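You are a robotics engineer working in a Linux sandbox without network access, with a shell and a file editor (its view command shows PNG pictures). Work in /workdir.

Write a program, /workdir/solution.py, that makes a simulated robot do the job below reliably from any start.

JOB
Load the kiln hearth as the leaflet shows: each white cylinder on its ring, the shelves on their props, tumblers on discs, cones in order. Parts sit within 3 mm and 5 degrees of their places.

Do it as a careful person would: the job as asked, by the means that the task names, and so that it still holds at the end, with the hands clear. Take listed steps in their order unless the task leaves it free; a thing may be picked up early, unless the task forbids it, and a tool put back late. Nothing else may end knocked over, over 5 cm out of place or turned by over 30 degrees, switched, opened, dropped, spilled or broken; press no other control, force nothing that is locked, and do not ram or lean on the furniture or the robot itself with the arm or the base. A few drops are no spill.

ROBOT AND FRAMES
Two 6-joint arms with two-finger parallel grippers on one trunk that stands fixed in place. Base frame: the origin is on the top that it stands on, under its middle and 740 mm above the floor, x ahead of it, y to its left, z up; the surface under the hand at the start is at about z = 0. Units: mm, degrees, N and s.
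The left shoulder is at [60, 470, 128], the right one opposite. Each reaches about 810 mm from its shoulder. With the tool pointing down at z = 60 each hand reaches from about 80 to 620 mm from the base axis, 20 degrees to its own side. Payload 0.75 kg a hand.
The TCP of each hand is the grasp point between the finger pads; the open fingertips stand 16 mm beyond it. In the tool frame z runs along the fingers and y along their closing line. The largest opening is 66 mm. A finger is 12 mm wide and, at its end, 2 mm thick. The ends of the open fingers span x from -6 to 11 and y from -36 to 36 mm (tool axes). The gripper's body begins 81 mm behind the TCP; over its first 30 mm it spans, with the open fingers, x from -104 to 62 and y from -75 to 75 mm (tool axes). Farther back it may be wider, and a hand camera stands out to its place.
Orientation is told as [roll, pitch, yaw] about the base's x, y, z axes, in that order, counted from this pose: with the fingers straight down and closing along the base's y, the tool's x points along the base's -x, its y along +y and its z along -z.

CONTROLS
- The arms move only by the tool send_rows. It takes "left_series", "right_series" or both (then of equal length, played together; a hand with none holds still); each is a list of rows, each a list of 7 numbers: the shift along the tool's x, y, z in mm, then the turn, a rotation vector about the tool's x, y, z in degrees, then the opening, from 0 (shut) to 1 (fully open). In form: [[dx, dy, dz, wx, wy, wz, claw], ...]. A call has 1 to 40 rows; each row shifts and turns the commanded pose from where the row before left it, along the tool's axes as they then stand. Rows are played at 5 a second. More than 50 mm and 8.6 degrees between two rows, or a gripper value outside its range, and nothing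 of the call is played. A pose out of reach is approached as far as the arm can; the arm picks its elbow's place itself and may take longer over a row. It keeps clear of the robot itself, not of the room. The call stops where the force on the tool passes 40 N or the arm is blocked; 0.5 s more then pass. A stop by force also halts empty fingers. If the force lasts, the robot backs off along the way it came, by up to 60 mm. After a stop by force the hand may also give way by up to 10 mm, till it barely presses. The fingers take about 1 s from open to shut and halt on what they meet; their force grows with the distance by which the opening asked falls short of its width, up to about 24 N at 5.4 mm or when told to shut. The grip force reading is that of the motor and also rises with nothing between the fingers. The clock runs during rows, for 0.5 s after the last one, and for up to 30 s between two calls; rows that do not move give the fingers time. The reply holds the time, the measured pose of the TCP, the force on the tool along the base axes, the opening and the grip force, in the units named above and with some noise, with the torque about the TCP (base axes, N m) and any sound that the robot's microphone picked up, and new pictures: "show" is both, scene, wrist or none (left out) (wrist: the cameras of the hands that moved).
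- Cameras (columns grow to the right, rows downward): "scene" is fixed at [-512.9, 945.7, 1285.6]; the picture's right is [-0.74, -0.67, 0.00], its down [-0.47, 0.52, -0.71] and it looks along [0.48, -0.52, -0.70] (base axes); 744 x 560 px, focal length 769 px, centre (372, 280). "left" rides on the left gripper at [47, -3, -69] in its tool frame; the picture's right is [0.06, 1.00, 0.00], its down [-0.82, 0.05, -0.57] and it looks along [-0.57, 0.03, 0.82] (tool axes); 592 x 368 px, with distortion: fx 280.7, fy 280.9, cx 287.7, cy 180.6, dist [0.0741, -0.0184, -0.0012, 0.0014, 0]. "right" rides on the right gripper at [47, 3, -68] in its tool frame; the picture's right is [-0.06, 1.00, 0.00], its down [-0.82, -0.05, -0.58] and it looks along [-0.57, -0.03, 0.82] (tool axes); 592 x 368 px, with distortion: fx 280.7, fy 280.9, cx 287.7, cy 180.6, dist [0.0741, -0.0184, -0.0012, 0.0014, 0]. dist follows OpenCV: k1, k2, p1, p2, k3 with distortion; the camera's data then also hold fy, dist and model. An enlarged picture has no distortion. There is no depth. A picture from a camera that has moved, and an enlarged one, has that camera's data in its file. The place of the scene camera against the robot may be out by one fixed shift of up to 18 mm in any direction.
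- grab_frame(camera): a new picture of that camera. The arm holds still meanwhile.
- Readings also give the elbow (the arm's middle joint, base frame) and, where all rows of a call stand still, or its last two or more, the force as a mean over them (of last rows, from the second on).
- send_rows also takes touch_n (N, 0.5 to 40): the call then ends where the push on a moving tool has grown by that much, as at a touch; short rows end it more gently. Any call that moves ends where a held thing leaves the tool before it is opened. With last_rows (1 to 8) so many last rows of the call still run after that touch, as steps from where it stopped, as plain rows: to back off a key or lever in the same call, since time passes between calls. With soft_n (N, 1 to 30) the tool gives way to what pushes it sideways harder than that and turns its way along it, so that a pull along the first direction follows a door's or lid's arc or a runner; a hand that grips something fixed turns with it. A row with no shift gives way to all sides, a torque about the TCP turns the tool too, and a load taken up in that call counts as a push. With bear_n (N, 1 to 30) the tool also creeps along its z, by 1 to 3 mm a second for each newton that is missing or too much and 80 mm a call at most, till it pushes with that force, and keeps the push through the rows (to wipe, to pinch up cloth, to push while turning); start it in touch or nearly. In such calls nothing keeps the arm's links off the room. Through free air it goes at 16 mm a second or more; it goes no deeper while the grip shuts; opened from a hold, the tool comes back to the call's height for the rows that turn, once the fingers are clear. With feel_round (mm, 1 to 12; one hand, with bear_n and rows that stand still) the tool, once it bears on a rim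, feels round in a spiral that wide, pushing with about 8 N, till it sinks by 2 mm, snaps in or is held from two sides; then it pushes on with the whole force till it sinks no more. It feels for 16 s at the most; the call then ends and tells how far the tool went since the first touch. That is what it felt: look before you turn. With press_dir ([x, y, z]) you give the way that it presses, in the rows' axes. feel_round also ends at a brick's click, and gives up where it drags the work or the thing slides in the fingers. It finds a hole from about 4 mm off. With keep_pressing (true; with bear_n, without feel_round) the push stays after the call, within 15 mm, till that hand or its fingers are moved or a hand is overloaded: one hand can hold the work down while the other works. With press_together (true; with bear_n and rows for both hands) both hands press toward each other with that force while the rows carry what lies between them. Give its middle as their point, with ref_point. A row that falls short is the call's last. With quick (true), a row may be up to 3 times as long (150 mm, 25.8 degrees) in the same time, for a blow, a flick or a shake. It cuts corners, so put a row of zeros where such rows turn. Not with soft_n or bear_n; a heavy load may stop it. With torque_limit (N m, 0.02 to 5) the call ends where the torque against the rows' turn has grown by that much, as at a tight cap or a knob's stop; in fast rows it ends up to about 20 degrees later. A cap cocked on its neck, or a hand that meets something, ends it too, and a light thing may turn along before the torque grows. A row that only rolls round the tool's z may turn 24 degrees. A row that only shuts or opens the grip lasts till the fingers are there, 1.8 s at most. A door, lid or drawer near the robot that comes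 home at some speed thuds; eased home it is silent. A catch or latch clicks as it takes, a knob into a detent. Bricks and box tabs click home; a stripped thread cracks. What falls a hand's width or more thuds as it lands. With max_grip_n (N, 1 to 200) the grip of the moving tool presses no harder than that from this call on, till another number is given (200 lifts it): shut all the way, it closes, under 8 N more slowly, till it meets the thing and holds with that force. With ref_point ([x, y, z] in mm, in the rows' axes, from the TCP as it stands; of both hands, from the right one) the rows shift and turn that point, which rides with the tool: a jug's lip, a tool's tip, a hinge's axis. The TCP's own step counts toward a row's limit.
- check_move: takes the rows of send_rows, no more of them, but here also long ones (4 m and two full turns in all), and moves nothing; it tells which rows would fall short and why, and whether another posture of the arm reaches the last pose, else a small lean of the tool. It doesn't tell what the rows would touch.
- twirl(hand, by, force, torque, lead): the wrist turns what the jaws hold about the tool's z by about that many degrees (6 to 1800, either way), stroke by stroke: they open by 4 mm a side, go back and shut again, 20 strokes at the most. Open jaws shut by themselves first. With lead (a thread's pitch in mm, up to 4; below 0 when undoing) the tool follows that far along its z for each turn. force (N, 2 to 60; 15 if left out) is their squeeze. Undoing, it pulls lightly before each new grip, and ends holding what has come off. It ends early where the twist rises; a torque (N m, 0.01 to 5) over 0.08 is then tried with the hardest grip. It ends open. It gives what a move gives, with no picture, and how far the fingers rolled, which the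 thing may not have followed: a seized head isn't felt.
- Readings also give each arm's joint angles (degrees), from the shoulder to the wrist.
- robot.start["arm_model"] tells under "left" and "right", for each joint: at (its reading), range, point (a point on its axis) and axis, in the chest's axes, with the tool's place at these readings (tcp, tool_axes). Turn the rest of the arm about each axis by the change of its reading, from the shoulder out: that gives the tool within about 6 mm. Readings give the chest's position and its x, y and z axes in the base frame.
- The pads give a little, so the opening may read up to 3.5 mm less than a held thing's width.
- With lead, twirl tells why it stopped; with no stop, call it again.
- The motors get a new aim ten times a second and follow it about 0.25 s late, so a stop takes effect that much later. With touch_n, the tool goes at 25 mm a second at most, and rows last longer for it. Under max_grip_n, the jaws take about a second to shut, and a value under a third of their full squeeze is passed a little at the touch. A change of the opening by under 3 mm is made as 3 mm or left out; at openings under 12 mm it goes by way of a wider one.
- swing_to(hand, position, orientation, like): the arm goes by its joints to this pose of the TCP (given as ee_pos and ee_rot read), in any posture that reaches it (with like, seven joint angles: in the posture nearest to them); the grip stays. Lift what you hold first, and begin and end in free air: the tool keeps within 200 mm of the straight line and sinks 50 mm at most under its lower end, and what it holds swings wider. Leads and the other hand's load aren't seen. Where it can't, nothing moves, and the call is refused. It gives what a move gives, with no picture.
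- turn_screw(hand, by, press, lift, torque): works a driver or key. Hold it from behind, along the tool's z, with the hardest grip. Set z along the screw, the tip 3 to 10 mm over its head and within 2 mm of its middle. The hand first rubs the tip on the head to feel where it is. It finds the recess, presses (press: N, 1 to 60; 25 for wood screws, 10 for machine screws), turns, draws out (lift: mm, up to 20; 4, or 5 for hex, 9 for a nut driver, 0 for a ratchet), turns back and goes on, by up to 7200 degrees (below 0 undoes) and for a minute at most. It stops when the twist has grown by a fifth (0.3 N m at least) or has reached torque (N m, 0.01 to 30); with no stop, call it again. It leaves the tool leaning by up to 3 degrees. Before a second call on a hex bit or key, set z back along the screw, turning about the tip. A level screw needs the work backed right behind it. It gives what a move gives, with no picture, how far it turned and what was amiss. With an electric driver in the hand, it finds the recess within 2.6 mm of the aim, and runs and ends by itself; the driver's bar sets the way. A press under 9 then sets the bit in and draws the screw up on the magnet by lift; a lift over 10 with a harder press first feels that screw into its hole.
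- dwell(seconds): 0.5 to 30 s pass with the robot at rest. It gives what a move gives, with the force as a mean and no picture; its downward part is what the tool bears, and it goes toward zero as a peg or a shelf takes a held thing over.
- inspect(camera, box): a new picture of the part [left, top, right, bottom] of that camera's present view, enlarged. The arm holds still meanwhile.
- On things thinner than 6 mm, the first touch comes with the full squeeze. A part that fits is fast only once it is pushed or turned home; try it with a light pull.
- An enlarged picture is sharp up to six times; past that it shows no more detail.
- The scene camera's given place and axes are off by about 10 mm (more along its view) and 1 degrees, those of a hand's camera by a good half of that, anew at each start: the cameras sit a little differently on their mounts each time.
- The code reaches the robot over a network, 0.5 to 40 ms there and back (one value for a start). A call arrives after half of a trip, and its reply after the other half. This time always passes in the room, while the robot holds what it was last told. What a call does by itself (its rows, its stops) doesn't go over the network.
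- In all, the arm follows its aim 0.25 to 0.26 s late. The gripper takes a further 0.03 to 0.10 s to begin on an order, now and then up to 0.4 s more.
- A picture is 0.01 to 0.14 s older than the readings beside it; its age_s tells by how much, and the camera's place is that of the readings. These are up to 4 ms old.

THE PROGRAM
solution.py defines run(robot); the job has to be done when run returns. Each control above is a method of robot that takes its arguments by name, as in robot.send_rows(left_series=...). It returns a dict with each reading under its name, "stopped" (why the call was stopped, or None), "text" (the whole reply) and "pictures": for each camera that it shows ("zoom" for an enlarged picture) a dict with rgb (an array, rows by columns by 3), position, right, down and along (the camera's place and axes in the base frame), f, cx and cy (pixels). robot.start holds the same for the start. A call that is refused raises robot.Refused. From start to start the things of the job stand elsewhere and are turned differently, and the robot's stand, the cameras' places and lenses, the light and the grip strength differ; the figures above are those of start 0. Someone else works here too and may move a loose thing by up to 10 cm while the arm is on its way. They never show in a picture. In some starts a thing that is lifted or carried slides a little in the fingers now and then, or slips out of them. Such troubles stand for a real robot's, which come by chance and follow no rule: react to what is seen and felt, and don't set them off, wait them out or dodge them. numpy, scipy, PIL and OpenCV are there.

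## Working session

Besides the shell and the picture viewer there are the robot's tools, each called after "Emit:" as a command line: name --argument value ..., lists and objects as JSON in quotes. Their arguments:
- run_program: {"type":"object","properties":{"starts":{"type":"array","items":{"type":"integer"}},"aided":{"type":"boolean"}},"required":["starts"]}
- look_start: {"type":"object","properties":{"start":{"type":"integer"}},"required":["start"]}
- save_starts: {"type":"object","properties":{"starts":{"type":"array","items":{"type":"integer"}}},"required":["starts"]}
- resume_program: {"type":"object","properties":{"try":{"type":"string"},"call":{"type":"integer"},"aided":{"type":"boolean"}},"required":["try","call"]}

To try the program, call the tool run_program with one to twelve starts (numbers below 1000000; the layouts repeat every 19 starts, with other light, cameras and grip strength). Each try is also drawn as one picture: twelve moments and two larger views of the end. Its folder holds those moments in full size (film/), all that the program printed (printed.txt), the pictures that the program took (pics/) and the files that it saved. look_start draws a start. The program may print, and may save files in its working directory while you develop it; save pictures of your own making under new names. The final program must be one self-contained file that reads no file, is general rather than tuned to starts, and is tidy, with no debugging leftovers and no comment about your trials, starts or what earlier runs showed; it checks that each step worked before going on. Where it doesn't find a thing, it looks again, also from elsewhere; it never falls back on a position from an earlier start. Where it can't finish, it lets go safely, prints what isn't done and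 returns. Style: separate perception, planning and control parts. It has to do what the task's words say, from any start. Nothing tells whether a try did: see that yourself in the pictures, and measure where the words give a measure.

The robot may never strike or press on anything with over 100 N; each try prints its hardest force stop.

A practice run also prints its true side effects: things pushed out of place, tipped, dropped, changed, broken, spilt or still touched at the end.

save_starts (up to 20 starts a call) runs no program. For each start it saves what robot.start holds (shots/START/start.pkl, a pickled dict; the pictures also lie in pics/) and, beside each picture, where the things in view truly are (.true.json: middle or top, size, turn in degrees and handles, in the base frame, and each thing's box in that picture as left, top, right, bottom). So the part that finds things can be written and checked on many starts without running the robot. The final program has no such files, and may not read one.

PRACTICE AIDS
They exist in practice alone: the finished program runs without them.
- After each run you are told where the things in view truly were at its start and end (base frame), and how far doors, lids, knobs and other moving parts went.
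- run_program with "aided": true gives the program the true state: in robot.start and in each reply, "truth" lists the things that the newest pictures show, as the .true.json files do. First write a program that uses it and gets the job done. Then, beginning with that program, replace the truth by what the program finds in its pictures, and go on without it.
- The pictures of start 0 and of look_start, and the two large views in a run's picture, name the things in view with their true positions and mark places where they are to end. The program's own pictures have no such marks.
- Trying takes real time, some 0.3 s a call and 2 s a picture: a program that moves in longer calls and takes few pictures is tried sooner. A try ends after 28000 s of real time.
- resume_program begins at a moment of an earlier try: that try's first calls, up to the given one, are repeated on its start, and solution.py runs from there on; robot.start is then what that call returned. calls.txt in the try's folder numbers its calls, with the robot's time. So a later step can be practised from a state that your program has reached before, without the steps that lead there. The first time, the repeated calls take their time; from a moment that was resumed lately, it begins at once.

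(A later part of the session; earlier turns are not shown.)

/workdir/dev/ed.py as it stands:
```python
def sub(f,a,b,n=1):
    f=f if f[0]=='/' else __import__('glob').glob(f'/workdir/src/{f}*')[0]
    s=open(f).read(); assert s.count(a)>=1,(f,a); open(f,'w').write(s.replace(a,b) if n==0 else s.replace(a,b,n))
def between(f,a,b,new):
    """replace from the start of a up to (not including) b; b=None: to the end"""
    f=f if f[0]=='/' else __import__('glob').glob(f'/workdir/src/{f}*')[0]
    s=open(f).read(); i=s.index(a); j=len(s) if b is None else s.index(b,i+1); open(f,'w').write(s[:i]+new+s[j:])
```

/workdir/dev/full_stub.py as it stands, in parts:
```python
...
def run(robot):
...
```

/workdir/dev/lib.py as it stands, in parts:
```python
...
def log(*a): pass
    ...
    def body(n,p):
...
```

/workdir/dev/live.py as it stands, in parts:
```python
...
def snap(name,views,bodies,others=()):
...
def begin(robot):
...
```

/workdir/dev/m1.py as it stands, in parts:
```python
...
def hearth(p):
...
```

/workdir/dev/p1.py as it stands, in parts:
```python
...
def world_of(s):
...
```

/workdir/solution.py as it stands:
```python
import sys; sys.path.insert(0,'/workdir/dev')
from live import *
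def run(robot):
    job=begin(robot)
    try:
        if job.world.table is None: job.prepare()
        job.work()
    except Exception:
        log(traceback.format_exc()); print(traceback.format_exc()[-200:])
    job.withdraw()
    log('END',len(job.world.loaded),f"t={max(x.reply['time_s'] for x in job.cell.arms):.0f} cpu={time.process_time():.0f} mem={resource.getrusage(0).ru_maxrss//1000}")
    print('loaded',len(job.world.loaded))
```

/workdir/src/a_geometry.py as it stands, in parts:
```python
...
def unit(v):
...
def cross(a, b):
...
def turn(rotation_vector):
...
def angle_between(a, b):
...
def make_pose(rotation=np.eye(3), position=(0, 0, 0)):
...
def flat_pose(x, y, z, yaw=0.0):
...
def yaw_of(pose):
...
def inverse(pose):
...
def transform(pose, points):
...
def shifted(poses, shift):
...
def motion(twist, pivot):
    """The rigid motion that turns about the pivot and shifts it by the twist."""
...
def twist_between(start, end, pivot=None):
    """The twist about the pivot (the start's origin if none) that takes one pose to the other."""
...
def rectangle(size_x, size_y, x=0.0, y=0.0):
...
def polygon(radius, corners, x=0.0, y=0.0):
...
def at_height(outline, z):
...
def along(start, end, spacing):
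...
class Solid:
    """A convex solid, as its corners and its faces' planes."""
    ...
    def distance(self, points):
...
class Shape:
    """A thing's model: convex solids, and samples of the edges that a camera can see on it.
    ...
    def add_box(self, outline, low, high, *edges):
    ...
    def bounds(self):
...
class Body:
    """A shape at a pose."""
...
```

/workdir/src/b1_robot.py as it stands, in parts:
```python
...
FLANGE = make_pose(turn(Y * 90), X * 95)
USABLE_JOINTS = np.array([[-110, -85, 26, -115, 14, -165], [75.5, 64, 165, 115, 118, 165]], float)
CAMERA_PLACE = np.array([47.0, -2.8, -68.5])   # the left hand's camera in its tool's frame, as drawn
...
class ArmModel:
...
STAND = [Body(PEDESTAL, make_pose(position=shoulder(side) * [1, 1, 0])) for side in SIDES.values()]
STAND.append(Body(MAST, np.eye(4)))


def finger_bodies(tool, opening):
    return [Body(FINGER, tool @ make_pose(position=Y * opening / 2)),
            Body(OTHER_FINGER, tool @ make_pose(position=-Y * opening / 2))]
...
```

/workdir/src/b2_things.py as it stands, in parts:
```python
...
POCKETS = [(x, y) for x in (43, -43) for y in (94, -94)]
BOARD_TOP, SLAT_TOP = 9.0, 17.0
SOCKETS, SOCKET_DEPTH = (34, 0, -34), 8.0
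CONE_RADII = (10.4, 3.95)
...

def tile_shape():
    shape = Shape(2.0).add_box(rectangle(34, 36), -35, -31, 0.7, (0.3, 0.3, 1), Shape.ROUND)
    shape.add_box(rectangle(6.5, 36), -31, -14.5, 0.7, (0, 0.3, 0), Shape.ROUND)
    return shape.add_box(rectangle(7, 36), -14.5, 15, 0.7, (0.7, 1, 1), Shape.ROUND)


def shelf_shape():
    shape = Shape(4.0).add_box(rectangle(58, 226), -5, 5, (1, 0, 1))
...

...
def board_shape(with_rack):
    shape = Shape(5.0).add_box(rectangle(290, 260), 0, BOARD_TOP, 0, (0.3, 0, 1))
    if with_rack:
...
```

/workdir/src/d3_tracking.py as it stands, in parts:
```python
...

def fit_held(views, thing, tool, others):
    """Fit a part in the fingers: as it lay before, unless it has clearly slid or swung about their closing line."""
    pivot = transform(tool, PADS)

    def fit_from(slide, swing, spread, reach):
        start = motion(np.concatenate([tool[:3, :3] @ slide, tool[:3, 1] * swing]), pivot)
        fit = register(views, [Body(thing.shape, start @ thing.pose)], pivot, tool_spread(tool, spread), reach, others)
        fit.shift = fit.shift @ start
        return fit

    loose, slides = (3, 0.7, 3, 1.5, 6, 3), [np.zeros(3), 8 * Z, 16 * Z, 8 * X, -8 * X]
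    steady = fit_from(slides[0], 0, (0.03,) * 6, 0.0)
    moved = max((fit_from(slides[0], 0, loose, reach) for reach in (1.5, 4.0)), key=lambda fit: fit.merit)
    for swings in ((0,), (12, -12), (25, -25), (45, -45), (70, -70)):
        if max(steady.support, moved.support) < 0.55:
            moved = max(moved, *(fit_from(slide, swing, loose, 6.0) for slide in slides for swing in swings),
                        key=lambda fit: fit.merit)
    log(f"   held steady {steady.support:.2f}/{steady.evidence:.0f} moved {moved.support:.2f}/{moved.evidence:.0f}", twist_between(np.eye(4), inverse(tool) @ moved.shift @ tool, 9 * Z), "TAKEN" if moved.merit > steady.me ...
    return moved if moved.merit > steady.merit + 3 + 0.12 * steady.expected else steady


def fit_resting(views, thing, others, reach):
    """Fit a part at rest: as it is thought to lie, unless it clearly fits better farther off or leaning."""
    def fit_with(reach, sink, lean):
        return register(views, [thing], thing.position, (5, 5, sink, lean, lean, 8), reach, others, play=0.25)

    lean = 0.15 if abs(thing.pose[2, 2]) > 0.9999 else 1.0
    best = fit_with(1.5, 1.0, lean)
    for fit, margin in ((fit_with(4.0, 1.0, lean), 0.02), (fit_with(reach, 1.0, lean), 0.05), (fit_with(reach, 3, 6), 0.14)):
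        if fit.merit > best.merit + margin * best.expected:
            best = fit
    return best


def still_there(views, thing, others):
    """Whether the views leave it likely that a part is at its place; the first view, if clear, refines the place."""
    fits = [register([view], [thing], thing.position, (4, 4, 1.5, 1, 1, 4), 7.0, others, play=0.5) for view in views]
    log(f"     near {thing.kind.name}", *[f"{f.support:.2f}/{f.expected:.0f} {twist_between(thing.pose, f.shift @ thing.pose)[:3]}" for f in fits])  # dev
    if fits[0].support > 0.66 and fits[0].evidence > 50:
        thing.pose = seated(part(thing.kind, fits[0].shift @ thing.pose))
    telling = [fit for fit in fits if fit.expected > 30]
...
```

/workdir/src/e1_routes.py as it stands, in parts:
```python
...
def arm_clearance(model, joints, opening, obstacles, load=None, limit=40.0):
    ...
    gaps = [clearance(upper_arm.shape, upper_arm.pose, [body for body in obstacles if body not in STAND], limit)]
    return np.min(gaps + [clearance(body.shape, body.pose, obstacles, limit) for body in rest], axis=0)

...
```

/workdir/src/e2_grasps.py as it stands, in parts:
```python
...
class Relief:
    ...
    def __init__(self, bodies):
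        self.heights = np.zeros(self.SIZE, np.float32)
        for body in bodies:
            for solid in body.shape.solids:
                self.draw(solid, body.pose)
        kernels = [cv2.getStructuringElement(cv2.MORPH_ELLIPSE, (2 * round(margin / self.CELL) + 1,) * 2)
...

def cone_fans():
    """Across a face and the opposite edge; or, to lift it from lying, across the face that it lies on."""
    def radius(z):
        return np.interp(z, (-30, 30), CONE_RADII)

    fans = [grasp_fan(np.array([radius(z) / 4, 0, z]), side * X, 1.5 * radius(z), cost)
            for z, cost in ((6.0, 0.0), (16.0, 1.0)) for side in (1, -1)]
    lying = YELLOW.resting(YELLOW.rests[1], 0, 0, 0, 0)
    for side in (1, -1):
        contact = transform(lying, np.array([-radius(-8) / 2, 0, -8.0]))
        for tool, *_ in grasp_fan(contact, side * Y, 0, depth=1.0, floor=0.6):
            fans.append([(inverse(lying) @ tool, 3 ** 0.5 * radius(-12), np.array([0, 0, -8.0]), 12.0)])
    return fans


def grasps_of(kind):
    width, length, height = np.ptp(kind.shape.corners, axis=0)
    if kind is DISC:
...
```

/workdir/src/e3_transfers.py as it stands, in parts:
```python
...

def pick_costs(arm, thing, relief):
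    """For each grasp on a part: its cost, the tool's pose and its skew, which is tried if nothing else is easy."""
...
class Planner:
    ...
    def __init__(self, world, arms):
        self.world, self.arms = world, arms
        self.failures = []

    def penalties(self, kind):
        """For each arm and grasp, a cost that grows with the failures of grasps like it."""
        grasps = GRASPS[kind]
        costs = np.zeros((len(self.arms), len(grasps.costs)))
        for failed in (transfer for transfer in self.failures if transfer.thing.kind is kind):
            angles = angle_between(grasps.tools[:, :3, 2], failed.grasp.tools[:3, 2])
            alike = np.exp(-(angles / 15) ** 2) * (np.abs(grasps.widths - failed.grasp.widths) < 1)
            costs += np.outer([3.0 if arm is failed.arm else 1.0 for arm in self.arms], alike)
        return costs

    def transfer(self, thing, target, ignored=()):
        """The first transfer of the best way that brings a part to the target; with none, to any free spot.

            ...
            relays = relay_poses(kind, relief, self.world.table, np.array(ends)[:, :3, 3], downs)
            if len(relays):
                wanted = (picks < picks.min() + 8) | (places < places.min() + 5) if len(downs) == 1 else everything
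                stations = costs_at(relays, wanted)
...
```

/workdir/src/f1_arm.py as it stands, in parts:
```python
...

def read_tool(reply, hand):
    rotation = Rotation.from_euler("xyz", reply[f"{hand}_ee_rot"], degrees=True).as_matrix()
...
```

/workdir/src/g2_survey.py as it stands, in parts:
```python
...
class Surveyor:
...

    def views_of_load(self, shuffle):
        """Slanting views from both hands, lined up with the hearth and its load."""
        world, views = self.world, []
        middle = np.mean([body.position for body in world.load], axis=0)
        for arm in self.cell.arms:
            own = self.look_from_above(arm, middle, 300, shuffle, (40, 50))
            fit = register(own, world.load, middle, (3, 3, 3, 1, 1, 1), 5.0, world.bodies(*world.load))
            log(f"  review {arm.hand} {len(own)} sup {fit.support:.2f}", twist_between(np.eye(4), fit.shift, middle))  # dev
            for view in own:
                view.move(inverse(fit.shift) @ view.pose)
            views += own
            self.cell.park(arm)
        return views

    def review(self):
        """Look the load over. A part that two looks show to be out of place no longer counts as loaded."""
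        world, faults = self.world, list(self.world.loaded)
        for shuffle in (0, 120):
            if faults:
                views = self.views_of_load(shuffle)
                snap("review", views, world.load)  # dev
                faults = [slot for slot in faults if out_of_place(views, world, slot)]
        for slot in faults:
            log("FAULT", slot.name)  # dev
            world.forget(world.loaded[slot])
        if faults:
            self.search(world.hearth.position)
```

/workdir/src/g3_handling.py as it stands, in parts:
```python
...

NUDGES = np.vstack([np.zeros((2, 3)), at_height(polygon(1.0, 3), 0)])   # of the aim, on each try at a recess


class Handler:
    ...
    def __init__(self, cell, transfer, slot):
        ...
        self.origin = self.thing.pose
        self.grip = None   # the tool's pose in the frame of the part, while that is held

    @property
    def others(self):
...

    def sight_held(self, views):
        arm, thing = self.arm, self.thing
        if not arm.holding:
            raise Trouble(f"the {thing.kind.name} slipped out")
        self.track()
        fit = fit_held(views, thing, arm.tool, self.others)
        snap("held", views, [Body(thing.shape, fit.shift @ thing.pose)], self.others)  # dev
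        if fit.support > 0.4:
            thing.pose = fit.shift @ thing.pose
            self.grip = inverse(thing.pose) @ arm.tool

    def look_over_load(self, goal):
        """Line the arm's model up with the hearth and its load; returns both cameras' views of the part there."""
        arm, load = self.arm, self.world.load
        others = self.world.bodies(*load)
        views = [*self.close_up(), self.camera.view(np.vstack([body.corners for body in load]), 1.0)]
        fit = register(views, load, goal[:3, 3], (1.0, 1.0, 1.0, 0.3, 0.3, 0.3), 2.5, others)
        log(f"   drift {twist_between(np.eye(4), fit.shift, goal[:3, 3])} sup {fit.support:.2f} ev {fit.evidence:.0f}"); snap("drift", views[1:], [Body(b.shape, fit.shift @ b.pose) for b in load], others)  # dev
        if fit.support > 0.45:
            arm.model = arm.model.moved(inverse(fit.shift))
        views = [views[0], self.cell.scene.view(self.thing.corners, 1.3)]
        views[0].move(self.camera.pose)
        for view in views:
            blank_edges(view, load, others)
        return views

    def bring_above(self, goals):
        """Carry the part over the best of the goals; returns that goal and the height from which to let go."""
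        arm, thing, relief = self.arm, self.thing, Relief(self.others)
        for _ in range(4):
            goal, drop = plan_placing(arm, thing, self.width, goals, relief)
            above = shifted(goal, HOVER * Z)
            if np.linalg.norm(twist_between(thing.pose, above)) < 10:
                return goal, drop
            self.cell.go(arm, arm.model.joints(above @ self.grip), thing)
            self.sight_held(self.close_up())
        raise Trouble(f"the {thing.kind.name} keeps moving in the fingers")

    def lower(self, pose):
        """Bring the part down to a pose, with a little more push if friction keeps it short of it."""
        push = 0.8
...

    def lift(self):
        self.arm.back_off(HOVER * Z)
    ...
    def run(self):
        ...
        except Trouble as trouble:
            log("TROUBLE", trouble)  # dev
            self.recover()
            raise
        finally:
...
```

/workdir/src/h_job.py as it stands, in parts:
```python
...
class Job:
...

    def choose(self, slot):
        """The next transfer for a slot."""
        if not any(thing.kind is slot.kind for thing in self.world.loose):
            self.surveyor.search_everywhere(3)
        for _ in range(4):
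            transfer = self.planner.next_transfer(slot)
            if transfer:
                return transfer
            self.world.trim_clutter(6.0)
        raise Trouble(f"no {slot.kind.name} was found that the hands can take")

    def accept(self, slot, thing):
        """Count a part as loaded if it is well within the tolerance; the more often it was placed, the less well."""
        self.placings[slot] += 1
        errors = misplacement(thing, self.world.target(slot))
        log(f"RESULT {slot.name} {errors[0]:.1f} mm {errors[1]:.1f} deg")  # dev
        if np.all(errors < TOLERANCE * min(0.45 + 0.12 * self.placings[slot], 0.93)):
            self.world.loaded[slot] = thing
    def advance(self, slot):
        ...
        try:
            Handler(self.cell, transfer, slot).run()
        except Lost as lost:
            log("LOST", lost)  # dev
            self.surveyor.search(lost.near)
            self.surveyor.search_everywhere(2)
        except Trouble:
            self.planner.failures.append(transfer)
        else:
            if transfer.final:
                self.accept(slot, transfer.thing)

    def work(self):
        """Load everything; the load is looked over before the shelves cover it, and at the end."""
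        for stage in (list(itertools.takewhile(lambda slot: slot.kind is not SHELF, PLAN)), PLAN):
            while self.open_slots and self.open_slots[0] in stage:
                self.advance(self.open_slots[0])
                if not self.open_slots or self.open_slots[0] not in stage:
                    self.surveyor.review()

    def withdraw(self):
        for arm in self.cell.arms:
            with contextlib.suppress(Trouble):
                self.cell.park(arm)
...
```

```bash
cd /workdir; cp -r src src_ctx6; cd dev; python - <<'EOF'
from ed import *
# things
sub('b2','SOCKETS, SOCKET_DEPTH = (34, 0, -34), 8.0','SOCKETS, SOCKET_DEPTH = (34, 0, -34), 9.0')
between('b2','def tile_shape','def shelf_shape','''def tile_shape():
    shape = Shape(2.0).add_box(rectangle(33.6, 36), -35, -31.1, 1.2, (0.3, 0.3, 1), Shape.ROUND)
    shape.add_box(rectangle(7.4, 36), -31.1, -13.9, 1.2, (0, 0.3, 0), Shape.ROUND)
    return shape.add_box(rectangle(7.5, 36), -13.9, 15.5, 1.2, (0.7, 1, 1), Shape.ROUND)


''')
# robot body
sub('b1','USABLE_JOINTS = np.array([[-110,','USABLE_JOINTS = np.array([[-58,')
sub('b1','''STAND.append(Body(MAST, np.eye(4)))
''','''STAND.append(Body(MAST, np.eye(4)))
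GUARD = solids_shape(*(Solid(np.vstack([at_height(polygon(radius, 16), z) for z in (0, top)]))
                       for radius, top in ((112, 80), (92, 200))))
GUARDS = [Body(GUARD, body.pose) for body in STAND[:2]]   # the arms refuse to take a hand nearer to a shoulder
''')
sub('e1',"return np.min(gaps + [clearance(body.shape, body.pose, obstacles, limit) for body in rest], axis=0)",
 "gaps += [clearance(body.shape, body.pose, obstacles, limit) for body in rest]\n    return np.min(gaps + [clearance(body.shape, body.pose, GUARDS, limit) + 10 for body in rest[3:]], axis=0).clip(max=limit)")
sub('e2',"        for body in bodies:\n            for solid in body.shape.solids:\n                self.draw","        for body in [*bodies, *GUARDS]:\n            for solid in body.shape.solids:\n                self.draw")
# cone grasps
between('e2','def cone_fans','def grasps_of','''def cone_fans():
    """Across a face and the opposite edge. A lying cone's faces slope too much for that, so it is taken from end
    to end; and, once it overhangs a step, across the two edges of the face that it lies on."""
    def radius(z):
        return np.interp(z, (-30, 30), CONE_RADII)

    lying, fans = YELLOW.resting(YELLOW.rests[1], 0, 0, 0, 0), []
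    for side in (1, -1):
        fans += [grasp_fan(np.array([radius(z) / 4, 0, z]), side * X, 1.5 * radius(z), cost) for z, cost in ((6, 0), (16, 1))]
        fans += [grasp_fan(np.array([-radius(z) / 2, 0, z]), side * Y, 3 ** 0.5 * radius(z), cost, depth=4.5)
                 for z, cost in ((9, 5), (15, 6))]
        fans.append((inverse(lying) @ tool, 60.0, np.zeros(3), 6.0)
                    for tool, *_ in grasp_fan(lying[:3, 3], side * unit(lying[:3, 2] * [1, 1, 0]), 0, depth=1.0, floor=1.2))
    return fans


''')
sub('e3','''def pick_costs''','''def overhanging_poses(kind, relief, world):
    """Poses in which a cone lies on a board with its thin half over the edge."""
    lying = kind.resting(kind.rests[1], 0, 0, BOARD_TOP, 0)
    outwards = turn(Z * -np.degrees(np.arctan2(lying[1, 2], lying[0, 2])))
    poses, corners = [], at_height(rectangle(*BOARD_SIZE), 0)
    for board, (start, end) in itertools.product(world.boards, zip(corners, np.roll(corners, -1, 0))):
        axes = np.column_stack([cross(unit(end - start), Z), unit(end - start), Z])
        poses += [board.pose @ make_pose(axes @ outwards, spot) @ lying for spot in along(start, end, 28.0)]
    poses = np.array(poses)
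    return poses[(relief.room(shifted(poses, 5 * Z), kind.shape.solids[0].surface) > 11)
                 & (world.table.distance(poses[:, :3, 3] * [1, 1, 0] - 15 * Z) < -14)]


def pick_costs''')
sub('b2','BOARD_TOP, SLAT_TOP = 9.0, 17.0','BOARD_SIZE, BOARD_TOP, SLAT_TOP = (290, 260), 9.0, 17.0')
sub('b2','add_box(rectangle(290, 260), 0, BOARD_TOP','add_box(rectangle(*BOARD_SIZE), 0, BOARD_TOP')
sub('e3','''            if len(relays):
                wanted''','''            if kind.turns == 3 and len(downs) > 1:
                relays = np.vstack([relays, overhanging_poses(kind, relief, self.world)])
            if len(relays):
                wanted''')
between('e3','    def penalties','    def transfer','''    def penalties(self, kind):
        """For each arm and grasp, a cost that grows ever faster with the failures of grasps like it."""
        grasps = GRASPS[kind]
        counts = np.zeros((len(self.arms), len(grasps.costs)))
        for failed, weight in self.failures:
            if failed.thing.kind is kind:
                angles = angle_between(grasps.tools[:, :3, 2], failed.grasp.tools[:3, 2])
                alike = np.exp(-(angles / 15) ** 2) * (np.abs(grasps.widths - failed.grasp.widths) < 1)
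                counts += weight * np.outer([1.0 if arm is failed.arm else 0.4 for arm in self.arms], alike)
        return 2 * counts + 3 * counts ** 2

''')
sub('e3',"        self.failures = []\n","        self.failures = []   # transfers, each with how much it counts against its grasp\n")
EOF
cat p1.py
```

```text
from lib import *
from types import SimpleNamespace as NS
KN={k.name:k for k in KINDS}
def world_of(s):
    F=pickle.load(open(f'/workdir/data/found{s}.pkl','rb')); S=pickle.load(open(f'/workdir/data/s{s}.pkl','rb'))
    w=World(); w.parts=[part(KN[n],seated(part(KN[n],p))) for n,p in F['parts']]; fx=[Body(sh,p) for sh,p in zip((BOARDS[1],BOARDS[-1],LEAFLET),F['fix'])]
    w.hearth=Body(HEARTH,F['hearth']); w.table=Body(TABLETOP,F['table']); w.boards=fx[:2]
    w.fixtures=[fx[2],Body(WALLS,w.table.pose)]; w.clutter=[Body(solids_shape(Solid(c)),np.eye(4)) for c in F['clutter']]
    arms=[NS(model=ArmModel(m.side,m.given_mount,m.errors),joints=PARKS[0],hand='LR'[i]) for i,m in enumerate(S['models'])]
    return w,arms
if __name__=='__main__':
  for s in map(int,sys.argv[1:]):
    w,arms=world_of(s); pl=Planner(w,arms); out=[]; t=time.time()
    for slot in PLAN:
        for k in range(6):
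            for q in range(4):
                tr=pl.next_transfer(slot)
                if tr: break
                w.trim_clutter(6.); out.append('trim')
            if not tr:
                out.append(f'**{slot.name} NONE**'); p=[p for p in w.loose if p.kind is slot.kind][0]; p.pose=w.target(slot); w.loaded[slot]=p; break
            txt=f'{tr.arm.hand}{angle_between(tr.tool[:3,2],-Z):.0f}/{tr.cost:.0f}'+(f's{tr.skew}' if tr.skew else '')
            if not tr.final or tr.cost>12: out.append(f'{slot.name}:{"" if tr.thing.kind is slot.kind else "["+tr.thing.kind.name+"]"}{txt}'+('' if tr.final else f'->{tr.goal[:3,3].astype(int).tolist()}'))
            tr.thing.pose=tr.goal
            if tr.final: w.loaded[slot]=tr.thing; break
    print(s,f'{time.time()-t:.0f}s',w.hearth.position[:2].astype(int),'; '.join(out),flush=True)
```

```bash
cd /workdir/dev; (python p1.py 1 5 > /tmp/a.txt 2>&1 &) ; python p1.py 12 2; sleep 5; cat /tmp/a.txt; python - <<'EOF'
from lib import *
g=GRASPS[YELLOW]; print(len(g.costs), Counter(zip(g.widths.round(1),g.costs)))
EOF
```

```text
12 3s [352  10] plaque:R21/15s-7; yellow cone:R1/34->[341, -395, 12]; yellow cone:R43/18
2 3s [368  36] plaque:R20/13->[340, -200, 16]
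1 8s [ 292 -113] front right prop:L10/11->[200, 110, 46]; yellow cone:R0/34->[378, -545, 12]; yellow cone:R43/19
314 Counter({(np.float64(9.8), np.float64(0.0)): 72, (np.float64(8.2), np.float64(1.0)): 72, (np.float64(10.8), np.float64(5.0)): 72, (np.float64(9.6), np.float64(6.0)): 72, (np.float64(60.0), np.float64(6.0)): 26})
```

```bash
cat /tmp/a.txt; cd /workdir/dev; python - <<'EOF'
from ed import *
between('d3','def fit_held','def fit_resting','''def fit_held(views, thing, tool, others):
    """Fit a part in the fingers: as it lay before, unless it has clearly slid, swung or rolled between them."""
    pivot = transform(tool, PADS)

    def fit_from(twist, spread, reach):
        start = motion(twist, pivot)
        fit = register(views, [Body(thing.shape, start @ thing.pose)], pivot, tool_spread(tool, spread), reach, others)
        fit.shift = fit.shift @ start
        return fit

    loose, slides = (3, 0.7, 3, 1.5, 6, 3), [np.zeros(3), 8 * Z, 16 * Z, 8 * X, -8 * X]
    steady = fit_from(np.zeros(6), (0.03,) * 6, 0.0)
    fits = [fit_from(np.zeros(6), loose, reach) for reach in (1.5, 4.0)]
    if thing.kind.turns == 3:
        fits += [fit_from(np.append(np.zeros(3), roll * thing.pose[:3, 2]), (2, 2, 2, 6, 6, 6), 3.0) for roll in (0, 30, -30)]
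    for swings in ((0,), (12, -12), (25, -25), (45, -45), (70, -70)):
        if max(fit.support for fit in [steady, *fits]) < 0.55:
            fits += [fit_from(np.append(tool[:3, :3] @ slide, tool[:3, 1] * swing), loose, 6.0)
                     for slide in slides for swing in swings]
    moved = max(fits, key=lambda fit: fit.merit)
    log(f"   held steady {steady.support:.2f}/{steady.evidence:.0f} moved {moved.support:.2f}/{moved.evidence:.0f}", twist_between(np.eye(4), inverse(tool) @ moved.shift @ tool, 9 * Z), "TAKEN" if moved.merit > steady.merit + 3 + 0.12 * steady.expected else "")  # dev
    return moved if moved.merit > steady.merit + 3 + 0.12 * steady.expected else steady


def doubt(fit, spread):
    """The covariance that a fit leaves of a prior one, with a floor for the errors of the models."""
    return np.linalg.inv(fit.information + np.linalg.inv(spread)) + np.diag(np.repeat([0.25, 0.1], 3) ** 2)


def line_up(views, bodies, pivot, spread, reach, others):
    """Correct the pose of a camera by its views of bodies whose places are known."""
    fit = register(views, bodies, pivot, spread, reach, others)
    if fit.support < 0.45:
        fit.shift, fit.information = np.eye(4), np.zeros((6, 6))
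    for view in views:
        view.move(inverse(fit.shift) @ view.pose)
    return fit


''')
sub('g3','''NUDGES = np.vstack([np.zeros((2, 3)), at_height(polygon(1.0, 3), 0)])   # of the aim, on each try at a recess
''','''NUDGES = np.vstack([np.zeros((2, 3)), at_height(polygon(0.8, 3), 0)])   # of the aim, on each try at a recess
ARM_DRIFT = np.diag(np.repeat([1.0, 0.3], 3) ** 2)   # the covariance of a calibrated arm's error
IN_HAND = (1.2, 0.3, 1.2, 0.5, 1.0, 0.7)             # how well a part's place in the fingers is known, along the tool's axes
''')
between('g3','    def sight_held','    def bring_above','''    def sight_held(self, views):
        arm, thing = self.arm, self.thing
        if not arm.holding:
            raise Trouble(f"the {thing.kind.name} slipped out")
        self.track()
        fit = fit_held(views, thing, arm.tool, self.others)
        snap("held", views, [Body(thing.shape, fit.shift @ thing.pose)], self.others)  # dev
        self.adopt(fit)
        return fit

    def adopt(self, fit):
        """Take over a fit of the held part, if the pictures bear it out."""
        if fit.support > 0.4:
            self.thing.pose = fit.shift @ self.thing.pose
            self.grip = inverse(self.thing.pose) @ self.arm.tool

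    def look_over_load(self):
        """Views of the part from the hand and from afar, lined up with the load; and the covariance of the arm's error."""
        arm, world, pivot = self.arm, self.world, transform(self.arm.tool, PADS)
        load, others = world.load, world.bodies(*world.load)
        near = [*self.close_up(), self.camera.view(np.vstack([body.corners for body in load]), 1.0)]
        afar = [self.cell.scene.view(self.thing.corners, 1.3)]
        fit = line_up(near, load, pivot, ARM_DRIFT, 2.5, others)
        arm.model = arm.model.moved(inverse(fit.shift))
        check = line_up(afar, load, pivot, (0.8, 0.8, 0.8, 0.05, 0.05, 0.05), 2.0, others)
        log(f"   drift {twist_between(np.eye(4), fit.shift, pivot)} sup {fit.support:.2f} ev {fit.evidence:.0f} scene {twist_between(np.eye(4), check.shift, pivot)[:3]} {check.support:.2f}/{check.evidence:.0f}"); snap("drift", [near[1], *afar], load, others)  # dev
        if max(fit.support, check.support) < 0.3 and fit.expected > 100:
            raise Shifted("the hearth is no longer where it was")
        if self.slot.depth and self.slot.bases:   # a socket leaves so little play that its plaque is measured each time
            plaque = world.loaded[self.slot.bases[0]]
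            found = register(near, [plaque], plaque.position, (1, 1, 0.1, 0.05, 0.05, 1), 3.0, world.bodies(plaque))
            log(f"   plaque {twist_between(np.eye(4), found.shift, plaque.position)} {found.support:.2f}/{found.evidence:.0f}")  # dev
            if found.support > 0.5:
                plaque.pose = found.shift @ plaque.pose
                line_up(afar, [plaque], pivot, (0.4, 0.4, 0.4, 0.02, 0.02, 0.02), 1.0, world.bodies(plaque))
        for view in (near[0], *afar):
            blank_edges(view, load, others)
        return near[:1], afar, doubt(fit, ARM_DRIFT)

    def sight_over_load(self):
        """Measure the held part against the load: with the hand's camera, and then what that leaves open from afar."""
        near, afar, spread = self.look_over_load()
        spread = spread + doubt(self.sight_held(near), tool_spread(self.arm.tool, IN_HAND))
        fit = register(afar, [self.thing], transform(self.arm.tool, PADS), spread, 2.5, self.others, play=0.3)
        log(f"   afar {twist_between(np.eye(4), fit.shift, fit.pivot)} {fit.support:.2f}/{fit.evidence:.0f}")  # dev
        self.adopt(fit)

''')
between('g3','    def lower','    def lift','''    def lower(self, pose, depth):
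        """Bring the part down to a pose: without pressing on a level, and into a recess while it goes on sinking."""
        def height():
            return self.thing.position[2] - pose[2, 3]

        if not depth:
            self.move_part(shifted(pose, 0.007 * self.thing.shape.bounds[1] * Z), 3.0, free=False)
        before = np.inf
        while depth and 1.2 < height() < before - 0.7:
            before = height()
            self.move_part(shifted(pose, max(before - 4.5, -2.0) * Z), 3.0, free=False)
            log("   lowered", twist_between(pose, self.thing.pose), self.arm.force)  # dev

    def aim(self, goal, final):
        """Measure the held part; returns the goal, brought up to date."""
        if not final:
            self.sight_held(self.close_up())
            return goal
        self.sight_over_load()
        return nearest_symmetry(self.thing.kind, self.world.target(self.slot), goal)

    def place(self, goals, final):
        """Set the part down at one of the goals, let go once it is seen to be there, and see where it has come to rest."""
        thing, depth = self.thing, self.slot.depth * final
        stages = [(depth + 12, 10.0, None), (depth + 3, 5.0, 0.6)] + [(depth + 2.5, 5.0, 0.5)] * (depth > POCKET_DEPTH)
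        for attempt, nudge in enumerate(NUDGES):
            goal, drop = self.bring_above(goals)
            if not final:
                self.check_surroundings(goal[:3, 3])
            offset = drop * Z + nudge * (depth > 0)
            for height, stride, within in stages:
                goal = self.aim(goal, final)
                self.move_part(shifted(goal, offset + height * Z), stride, within)
            log("   above goal", twist_between(shifted(goal, offset), thing.pose), drop)  # dev
            self.lower(shifted(goal, offset), depth)
            goal = self.aim(goal, final)
            miss = twist_between(shifted(goal, drop * Z), thing.pose)
            log("   at goal", miss)  # dev
            slack = (1 + 0.2 * attempt) * (1 if final else 3)
            if np.all(np.array([*map(np.linalg.norm, np.split(miss, [2, 3]))]) < slack * np.array([1.7, 0.4 * depth or 5, 3.5])):
                self.let_go(goal)
                return self.sight_resting(sum(self.look_over_load()[:2], []) if final else self.close_up(), 5.0)
            self.lift()
        raise Trouble(f"the {thing.kind.name} does not go into its place")

''')
sub('f1','''def read_tool''','''class Shifted(Trouble):
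    """The hearth is not where it should be."""


def read_tool''')
between('g2','    def views_of_load','    def review','''    def views_of_load(self, shuffle):
        """Slanting views from both hands, lined up with the hearth and its load."""
        world, views = self.world, []
        middle = np.mean([body.position for body in world.load], axis=0)
        for arm in self.cell.arms:
            own = self.look_from_above(arm, middle, 300, shuffle, (40, 50))
            fit = line_up(own, world.load, middle, (3, 3, 3, 1, 1, 1), 5.0, world.bodies(*world.load))
            log(f"  review {arm.hand} {len(own)} sup {fit.support:.2f}", twist_between(np.eye(4), fit.shift, middle))  # dev
            views += own
            self.cell.park(arm)
        return views

    def follow_hearth(self):
        """Find the hearth anew; its load has gone along with it."""
        world, cell = self.world, self.cell
        for arm in cell.arms:
            cell.park(arm)
        pose, support = find_hearth(cell.scene.tiles(1)[0], [Body(b.shape, b.pose) for b in world.fixtures[:1]])
        shift = flat_pose(*pose[:2, 3], 0, yaw_of(pose)) @ inverse(world.hearth.pose)
        views, pivot = [cell.scene.view(transform(shift, world.hearth.corners), 1.6)], world.hearth.position
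        fits = [register(views, world.load, pivot, (150, 150, 0.1, 0.02, 0.02, 30), reach, start=start)
                for start, reach in ((shift, 4.0), (np.eye(4), 4.0), (np.eye(4), 20.0))]
        shift = max(fits, key=lambda fit: fit.merit).shift
        for body in world.load:
            body.pose = shift @ body.pose

''')
sub('g2',"pose, support = find_hearth(cell.scene.tiles(1)[0], [Body(b.shape, b.pose) for b in world.fixtures[:1]])","pose, _ = find_hearth(cell.scene.tiles(1)[0])")
between('h_job','    def choose','    def accept','''    def choose(self, slot):
        """The next transfer for a slot. While there is none, the parts for it are looked at anew."""
        world = self.world
        for _ in range(5):
            if not any(thing.kind is slot.kind for thing in world.loose):
                self.surveyor.search_everywhere(2)
            transfer = self.planner.next_transfer(slot)
            if transfer:
                return transfer
            log("NOTE no transfer")  # dev
            world.trim_clutter(5.0)
            for thing in [thing for thing in world.loose if thing.kind is slot.kind]:
                world.forget(thing)
                self.surveyor.search(thing.position)
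        raise Trouble(f"no {slot.kind.name} was found that the hands can take")

''')
between('h_job','        try:\n            Handler','    def work','''        try:
            Handler(self.cell, transfer, slot).run()
        except Trouble as trouble:
            self.take_stock(transfer, trouble)
        else:
            if transfer.final:
                self.accept(slot, transfer.thing)

    def take_stock(self, transfer, trouble):
        """After a transfer has failed, find what is lost and look the load over if it may have suffered."""
        if isinstance(trouble, Shifted):
            self.surveyor.follow_hearth()
        else:
            self.planner.failures.append((transfer, 0.4 if isinstance(trouble, Lost) else 1.0))
        if isinstance(trouble, Lost):
            log("LOST", trouble)  # dev
            self.surveyor.search(trouble.near)
            self.surveyor.search_everywhere(2)
        if self.world.hearth.distance(transfer.arm.trouble_spot) < 0:
            self.surveyor.review()

''')
EOF
```

```text
1 8s [ 292 -113] front right prop:L10/11->[200, 110, 46]; yellow cone:R0/34->[378, -545, 12]; yellow cone:R43/19
5 8s [350  26] narrow cylinder:R15/18->[160, -250, 18]; front left prop:L9/17->[150, 230, 13]; plaque:R17/30s-14->[270, -200, 16]; trim; trim; trim; trim; **purple cone NONE**
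```

```bash
cd /workdir/dev; python - <<'EOF'
from ed import *
sub('h_job','''        try:
            Handler(self.cell, transfer, slot).run()
        except Trouble as trouble:
            self.take_stock(transfer, trouble)
''','''        handler = Handler(self.cell, transfer, slot)
        try:
            handler.run()
        except Trouble as trouble:
            self.take_stock(transfer, trouble)
            if np.linalg.norm((handler.mishap - self.world.hearth.position)[:2]) < 220:
                self.surveyor.review()
''')
sub('h_job','''        if self.world.hearth.distance(transfer.arm.trouble_spot) < 0:
            self.surveyor.review()
''','')
sub('h_job','find what is lost and look the load over if it may have suffered','find what has moved and note what to shun')
sub('g3','''            log("TROUBLE", trouble)  # dev
''','''            log("TROUBLE", trouble)  # dev
            self.mishap = self.arm.tool[:3, 3]
''')
sub('g3','''        self.grip = None   # the tool's pose in the frame of the part, while that is held
''','''        self.grip = None     # the tool's pose in the frame of the part, while that is held
        self.mishap = None   # where the tool was when trouble came
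''')
EOF
cat > p2.py <<'EOF'
from p1 import *
s=int(sys.argv[1]); w,arms=world_of(s)
for p in w.parts:
    if p.kind.turns==3: print(p.kind.name,p.position,p.pose[:3,2])
print([b.position for b in w.boards],[ (c.corners.min(0),c.corners.max(0)) for c in w.clutter])
S=pickle.load(open(f'/workdir/data/s{s}.pkl','rb'))
R=Relief([b for b in w.bodies() if not (isinstance(b,Part) and b.kind.turns!=3)])
im=cv2.applyColorMap(np.clip(np.sqrt(R.heights)*28,0,255).astype(np.uint8),cv2.COLORMAP_JET)[::-1,::-1][100:,150:-150]
cv2.imwrite('/workdir/pics/m.png',im)
EOF
python p2.py 5
```

```text
pink cone [ 452.82 -283.54   39.  ] [-0.  0.  1.]
yellow cone [ 407.22 -205.75   39.  ] [-0.  0.  1.]
purple cone [ 155.   -363.71    3.74] [ 0.28  0.96 -0.05]
[array([356.34, 325.44,   0.  ]), array([ 353.92, -264.82,    0.  ])] [(array([240., 480.,  -4.]), array([440., 640.,  88.]))]
```

View /workdir/pics/m.png

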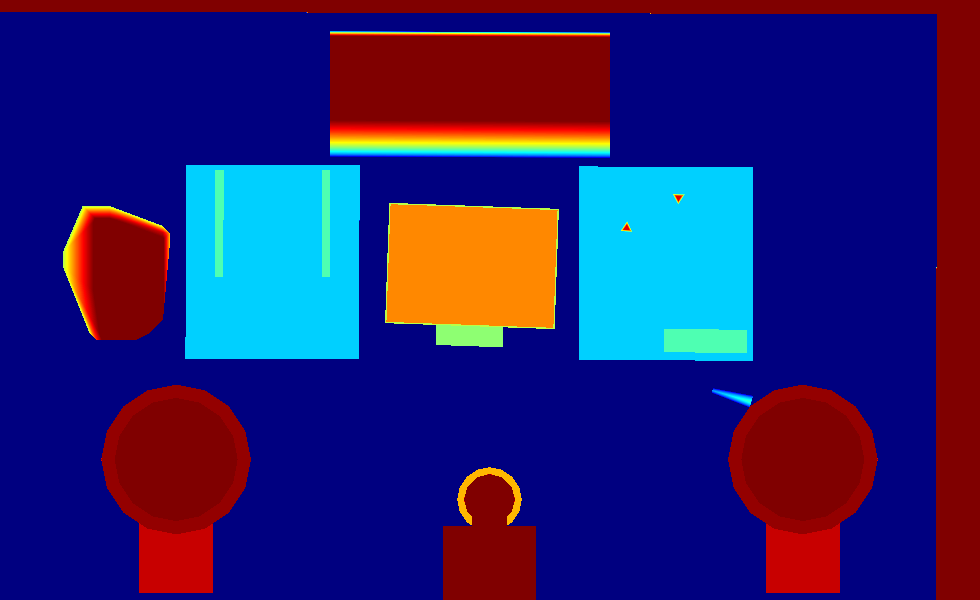

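```bash
cd /workdir; python dev/show.py 023_start24 'gap|closed|at grasp|STOP|TROUBLE|purple cone:' 967 1120 | cut -c1-170 | head -40; ls runs/023_start24/ck | sort -n | tail -18 | tr '\n' ' '; python - <<'EOF'
import sys; sys.path.insert(0,'dev')
import rec
C=rec.load('runs/023_start24/calls.pkl')
for n in range(978,985):
    name,kw,r=C[n]; print(n,name,len(kw.get('right_series',[])),r.get('time_s'),r.get('right_ee_pos'),r.get('right_finger_gap'),r.get('right_gripper_force'),r.get('right_wrist_force'))
EOF
```

```text
[967] purple cone: purple cone at [156.2 -364.3 3.8] by right tilt 40 skew 0 cost 38.2 final False to [270. -190. 39.]
[979] at grasp [-0.5 0 -0.1 -0.2 0 0.0]
[980] gap 11.1 of 14.7 [-0.4 -0.1 0.2 -0.2 0 0.0]
[981] closed [0.2 0 0.1 0.1 0 -0.1] sup 0.59 ev 51
[982] STOP time_s: 1119.5
left_finger_gap: 65.9
right_finger_gap: 0.0
[982] TROUBLE the right arm stopped: stopped in row 5 (right hand): the held thing left the tool; the commanded pose is now the measured one
[998] purple cone: purple cone at [155.6 -364.8 3.6] by right tilt 40 skew 0 cost 40.7 final False to [270. -190. 39.]
[1007] at grasp [0.5 0.3 0.9 0.1 0.1 0.1]
[1008] gap 9.6 of 14.7 [0.8 0.2 1.2 0.1 0 0.3]
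[1008] TROUBLE the fingers did not close squarely on the purple cone
[1010] purple cone: purple cone at [156.2 -364.8 3.8] by right tilt 40 skew 0 cost 39.3 final False to [270. -190. 39.]
[1020] at grasp [-0.1 0.7 0.1 0.1 0.1 0.1]
[1021] gap 10.7 of 14.7 [-0.2 0.6 0.5 0 0 0.2]
[1022] closed [0.2 0.1 0.4 0.1 0.1 -0.1] sup 0.59 ev 49
[1023] STOP time_s: 1169.1
left_finger_gap: 65.9
right_finger_gap: 0.0
[1023] TROUBLE the right arm stopped: stopped in row 5 (right hand): the held thing left the tool; the commanded pose is now the measured one
[1039] purple cone: purple cone at [154. -365.5 3.7] by right tilt 40 skew 0 cost 43.6 final False to [270. -240. 39.]
[1050] at grasp [0.2 -0.2 0.1 -0.1 0 0]
[1051] gap 11.8 of 14.7 [1.6 -1.0 -0.1 -0.2 -0.2 0.3]
[1052] closed [-0.1 0.3 0.1 -0.2 0 0.2] sup 0.62 ev 53
[1053] STOP time_s: 1201.4
left_finger_gap: 65.9
right_finger_gap: 0.0
[1053] TROUBLE the right arm stopped: stopped in row 5 (right hand): the held thing left the tool; the commanded pose is now the measured one
[1069] purple cone: purple cone at [155.6 -365.7 3.6] by right tilt 40 skew 0 cost 44.3 final False to [270. -190. 39.]
[1079] at grasp [-0.1 -0.4 0.6 0 0.1 0.1]
[1080] gap 10.7 of 14.7 [0 -0.4 0.7 0 -0.1 -0.2]
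[1081] closed [-0.1 0.6 0.2 0.1 0.1 0.0] sup 0.61 ev 49
[1082] STOP time_s: 1232.2
left_finger_gap: 65.9
right_finger_gap: 0.0
[1082] TROUBLE the right arm stopped: stopped in row 4 (right hand): the held thing left the tool; the commanded pose is now the measured one
[1098] purple cone: purple cone at [154.9 -365.9 3.7] by right tilt 40 skew 0 cost 44.6 final False to [270. -190. 39.]
[1109] at grasp [0.3 -0.6 0.1 -0.2 0.1 -0.1]
[1110] gap 11.1 of 14.7 [0.2 -0.5 0.5 -0.2 0.2 -0.1]
[1111] closed [0.2 0.1 0.2 -0.2 0 0.4] sup 0.62 ev 51
935.pkl 967.pkl 998.pkl 1010.pkl 1039.pkl 1069.pkl 1098.pkl 1128.pkl 1158.pkl 1185.pkl 1215.pkl 1244.pkl 1271.pkl 1299.pkl 1326.pkl 1356.pkl 1368.pkl 1378.pkl 978 send_rows 4 1114.6 [154.7, -358.3, 14.7] 25.2 0.1 [-0.6, -2.9, -1.2]
979 send_rows 4 1115.9 [154.3, -358.4, 10.9] 25.2 0.1 [0.9, 2.4, -3.2]
980 send_rows 3 1117.4 [154.4, -358.5, 11.2] 11.1 20.5 [1.1, 2.9, 0.5]
981 inspect 0 None None None None None
982 send_rows 11 1119.5 [155.0, -356.7, 36.6] 0.0 17.0 [1.0, 0.8, -1.3]
983 send_rows 10 1122.0 [152.3, -356.2, 94.2] 0.0 16.6 [-0.6, 0.0, -3.1]
984 send_rows 16 1125.8 [242.8, -309.8, 263.8] 65.9 0.1 [0.4, 2.7, 0.8]
```

```bash
cd /workdir; cat > dev/x_wedge.py <<'EOF'
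import sys; sys.path.insert(0,'/workdir/dev')
from live import *
def wedge(z=-8.0,floor=0.6):
    radius=lambda z: np.interp(z,(-30,30),CONE_RADII)
    lying=YELLOW.resting(YELLOW.rests[1],0,0,0,0); out=[]
    for side in (1,-1):
        contact=transform(lying,np.array([-radius(z)/2,0,z]))
        for tool,*_ in grasp_fan(contact,side*Y,0,depth=1.0,floor=floor):
            out.append((inverse(lying)@tool,3**.5*radius(z-4),np.array([0,0,z]),0.))
    return Grasps(*(np.array(c,float) for c in zip(*out)))
def run(robot):
  try:
    job=begin(robot); w=job.world; thing=[p for p in w.parts if p.kind is PURPLE][0]; arm=job.cell.arms[1]
    for force,press in ((1,0),(2,0),(4,0),(2,2.0),(8,2.0),(200,2.5)):
        g=wedge(); costs,tools=station_costs(arm.model,PURPLE,thing.pose[None],g,Relief(w.bodies(thing)),arm.joints); i=costs[0].argmin()
        tr=Transfer(thing,arm,g[i],tools[0,i],0,thing.pose,False,costs[0,i]); h=Handler(job.cell,tr,PLAN[-1]); grip=h.approach()
        if press: arm.glide(shifted(arm.tool,-press*Z),3.0,free=False)
        z0=twist_between(thing.pose@grip,arm.tool)[2]
        arm.asked_opening=0.; arm.send([[0.]*6]*10,max_grip_n=force); gaps=[arm.opening]; f=arm.reply['right_gripper_force']
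        try:
            arm.glide(shifted(arm.tool,12*Z),4.0); gaps.append(arm.opening); snap('lifted',h.close_up(),[])
            for _ in range(3): arm.send([[0.]*6]*15); gaps.append(arm.opening)
            arm.glide(shifted(arm.tool,-11*Z),4.0)
        except Trouble as t: gaps.append(-1)
        print(force,press,f'tilt {angle_between(arm.tool[:3,2],-Z):.0f} z {z0:.1f} f {f}',gaps)
        arm.set_fingers(h.opening); arm.back_off(55*Z); arm.model=h.calibrated
  except Exception: print(traceback.format_exc()[-600:])
EOF
cp dev/x_wedge.py solution.py; echo /workdir/runs/023_start24/ck/108.pkl > resume.txt; ls runs/023_start24/ck/108.pkl
```

```text
runs/023_start24/ck/108.pkl
```

Emit:
resume_program --try "023_start24" --call 108

```text
start 24: the program ran to its end; ended at 281 s after 83 calls; force stops 2, the hardest at 45 N; side effects: none; picture: runs/025_start24/film.png
truly, at the start (base frame, mm): kiln hearth middle [340.0, 27.0, 23.0], turned -92.0 degrees; shelf prop middle [168.0, 243.0, 13.0], turned -117.0 degrees; shelf prop middle [272.0, 420.0, 47.0], turned 76.0 degrees; shelf prop middle [198.0, 537.0, 38.0], turned 162.0 degrees; shelf prop middle [298.0, 225.0, 47.0], turned 4.0 degrees; narrow porcelain cylinder middle [163.0, -167.0, 18.0], turned 88.0 degrees; medium porcelain cylinder middle [638.0, -259.0, 27.0], turned -88.0 degrees; wide porcelain cylinder middle [390.0, -154.0, 33.0], turned 0.0 degrees; kiln shelf middle [462.0, 325.0, 22.0], turned -90.0 degrees; firing disc middle [288.0, -216.0, 13.0], turned 31.0 degrees; dipped tumbler middle [567.0, -250.0, 26.0], turned -62.0 degrees; kiln shelf middle [372.0, 325.0, 22.0], turned -90.0 degrees; firing disc middle [442.0, -352.0, 13.0], turned 57.0 degrees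; dipped tumbler middle [382.0, -262.0, 35.0], turned -90.0 degrees; cone plaque middle [96.0, -194.0, 7.0], turned -119.0 degrees; witness cone middle [411.0, -207.0, 39.0], turned 145.0 degrees
truly, at the end (base frame, mm): kiln hearth middle [340.0, 27.0, 23.0], turned -92.0 degrees; shelf prop middle [168.0, 243.0, 13.0], turned -117.0 degrees; shelf prop middle [272.0, 420.0, 47.0], turned 76.0 degrees; shelf prop middle [198.0, 537.0, 38.0], turned 162.0 degrees; shelf prop middle [298.0, 225.0, 47.0], turned 4.0 degrees; narrow porcelain cylinder middle [163.0, -167.0, 18.0], turned 88.0 degrees; medium porcelain cylinder middle [638.0, -259.0, 27.0], turned -88.0 degrees; wide porcelain cylinder middle [390.0, -154.0, 33.0], turned 0.0 degrees; kiln shelf middle [462.0, 325.0, 22.0], turned -90.0 degrees; firing disc middle [288.0, -216.0, 13.0], turned 31.0 degrees; dipped tumbler middle [567.0, -250.0, 26.0], turned -62.0 degrees; kiln shelf middle [372.0, 325.0, 22.0], turned -90.0 degrees; firing disc middle [442.0, -352.0, 13.0], turned 57.0 degrees; dipped tumbler middle [382.0, -262.0, 35.0], turned -90.0 degrees; cone plaque middle [96.0, -194.0, 7.0], turned -119.0 degrees; witness cone middle [411.0, -207.0, 39.0], turned 145.0 degrees
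1 0 tilt 30 z -0.4 f 2.5 [17.8, 0.0, 0.0, 0.0, 0.0, -1]
2 0 tilt 31 z -0.6 f 1.3 [12.6, 12.6, 12.6, 12.6, 12.6]
4 0 tilt 31 z 0.2 f 4.6 [11.8, 11.8, 11.8, 11.8, 11.8]
2 2.0 tilt 32 z -1.0 f 2.5 [22.9, 0.0, 0.0, 0.0, 0.0, -1]
                                                                                                  ~~~~~~~~~~^^
  File "/workdir/src/g3_handling.py", line 64, in approach
    self.sight_resting(self.close_up(1.8), 8.0)
    ~~~~~~~~~~~~~~~~~~^^^^^^^^^^^^^^^^^^^^^^^^^
  File "/workdir/src/g3_handling.py", line 50, in sight_resting
    self.lose(thing, "is not where it should be")
    ~~~~~~~~~^^^^^^^^^^^^^^^^^^^^^^^^^^^^^^^^^^^^
  File "/workdir/src/g3_handling.py", line 30, in lose
    raise Lost(f"the {thing.kind.name} {why}", thing.position)
lib.Lost: the purple cone is not where it should be
```

```bash
cd /workdir; ls runs/025_start24/snap | grep lifted; python dev/mont.py 2 592x368 runs/025_start24/snap/*lifted0.jpg; python - <<'EOF'
import sys; sys.path.insert(0,'dev')
import rec
C=rec.load('runs/025_start24/calls.pkl')
for n,(name,kw,r) in enumerate(C):
    if 'max_grip_n' in kw: print(n,kw['max_grip_n'],C[n-1][2]['time_s'],r['time_s'],C[n-1][2]['right_finger_gap'],r['right_finger_gap'],r['right_gripper_force'],C[n+1][2]['right_finger_gap'])
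EOF
```

```text
0121_lifted.pkl
0121_lifted0.jpg
0143_lifted.pkl
0143_lifted0.jpg
0163_lifted.pkl
0163_lifted0.jpg
0183_lifted.pkl
0183_lifted0.jpg
11 1 150.3 157.6 24.8 17.8 2.5 0.0
33 2 189.0 192.5 24.8 12.6 1.3 12.6
53 4 221.3 224.7 24.8 11.8 4.6 11.8
73 2 253.2 260.5 24.4 22.9 2.5 0.0
```

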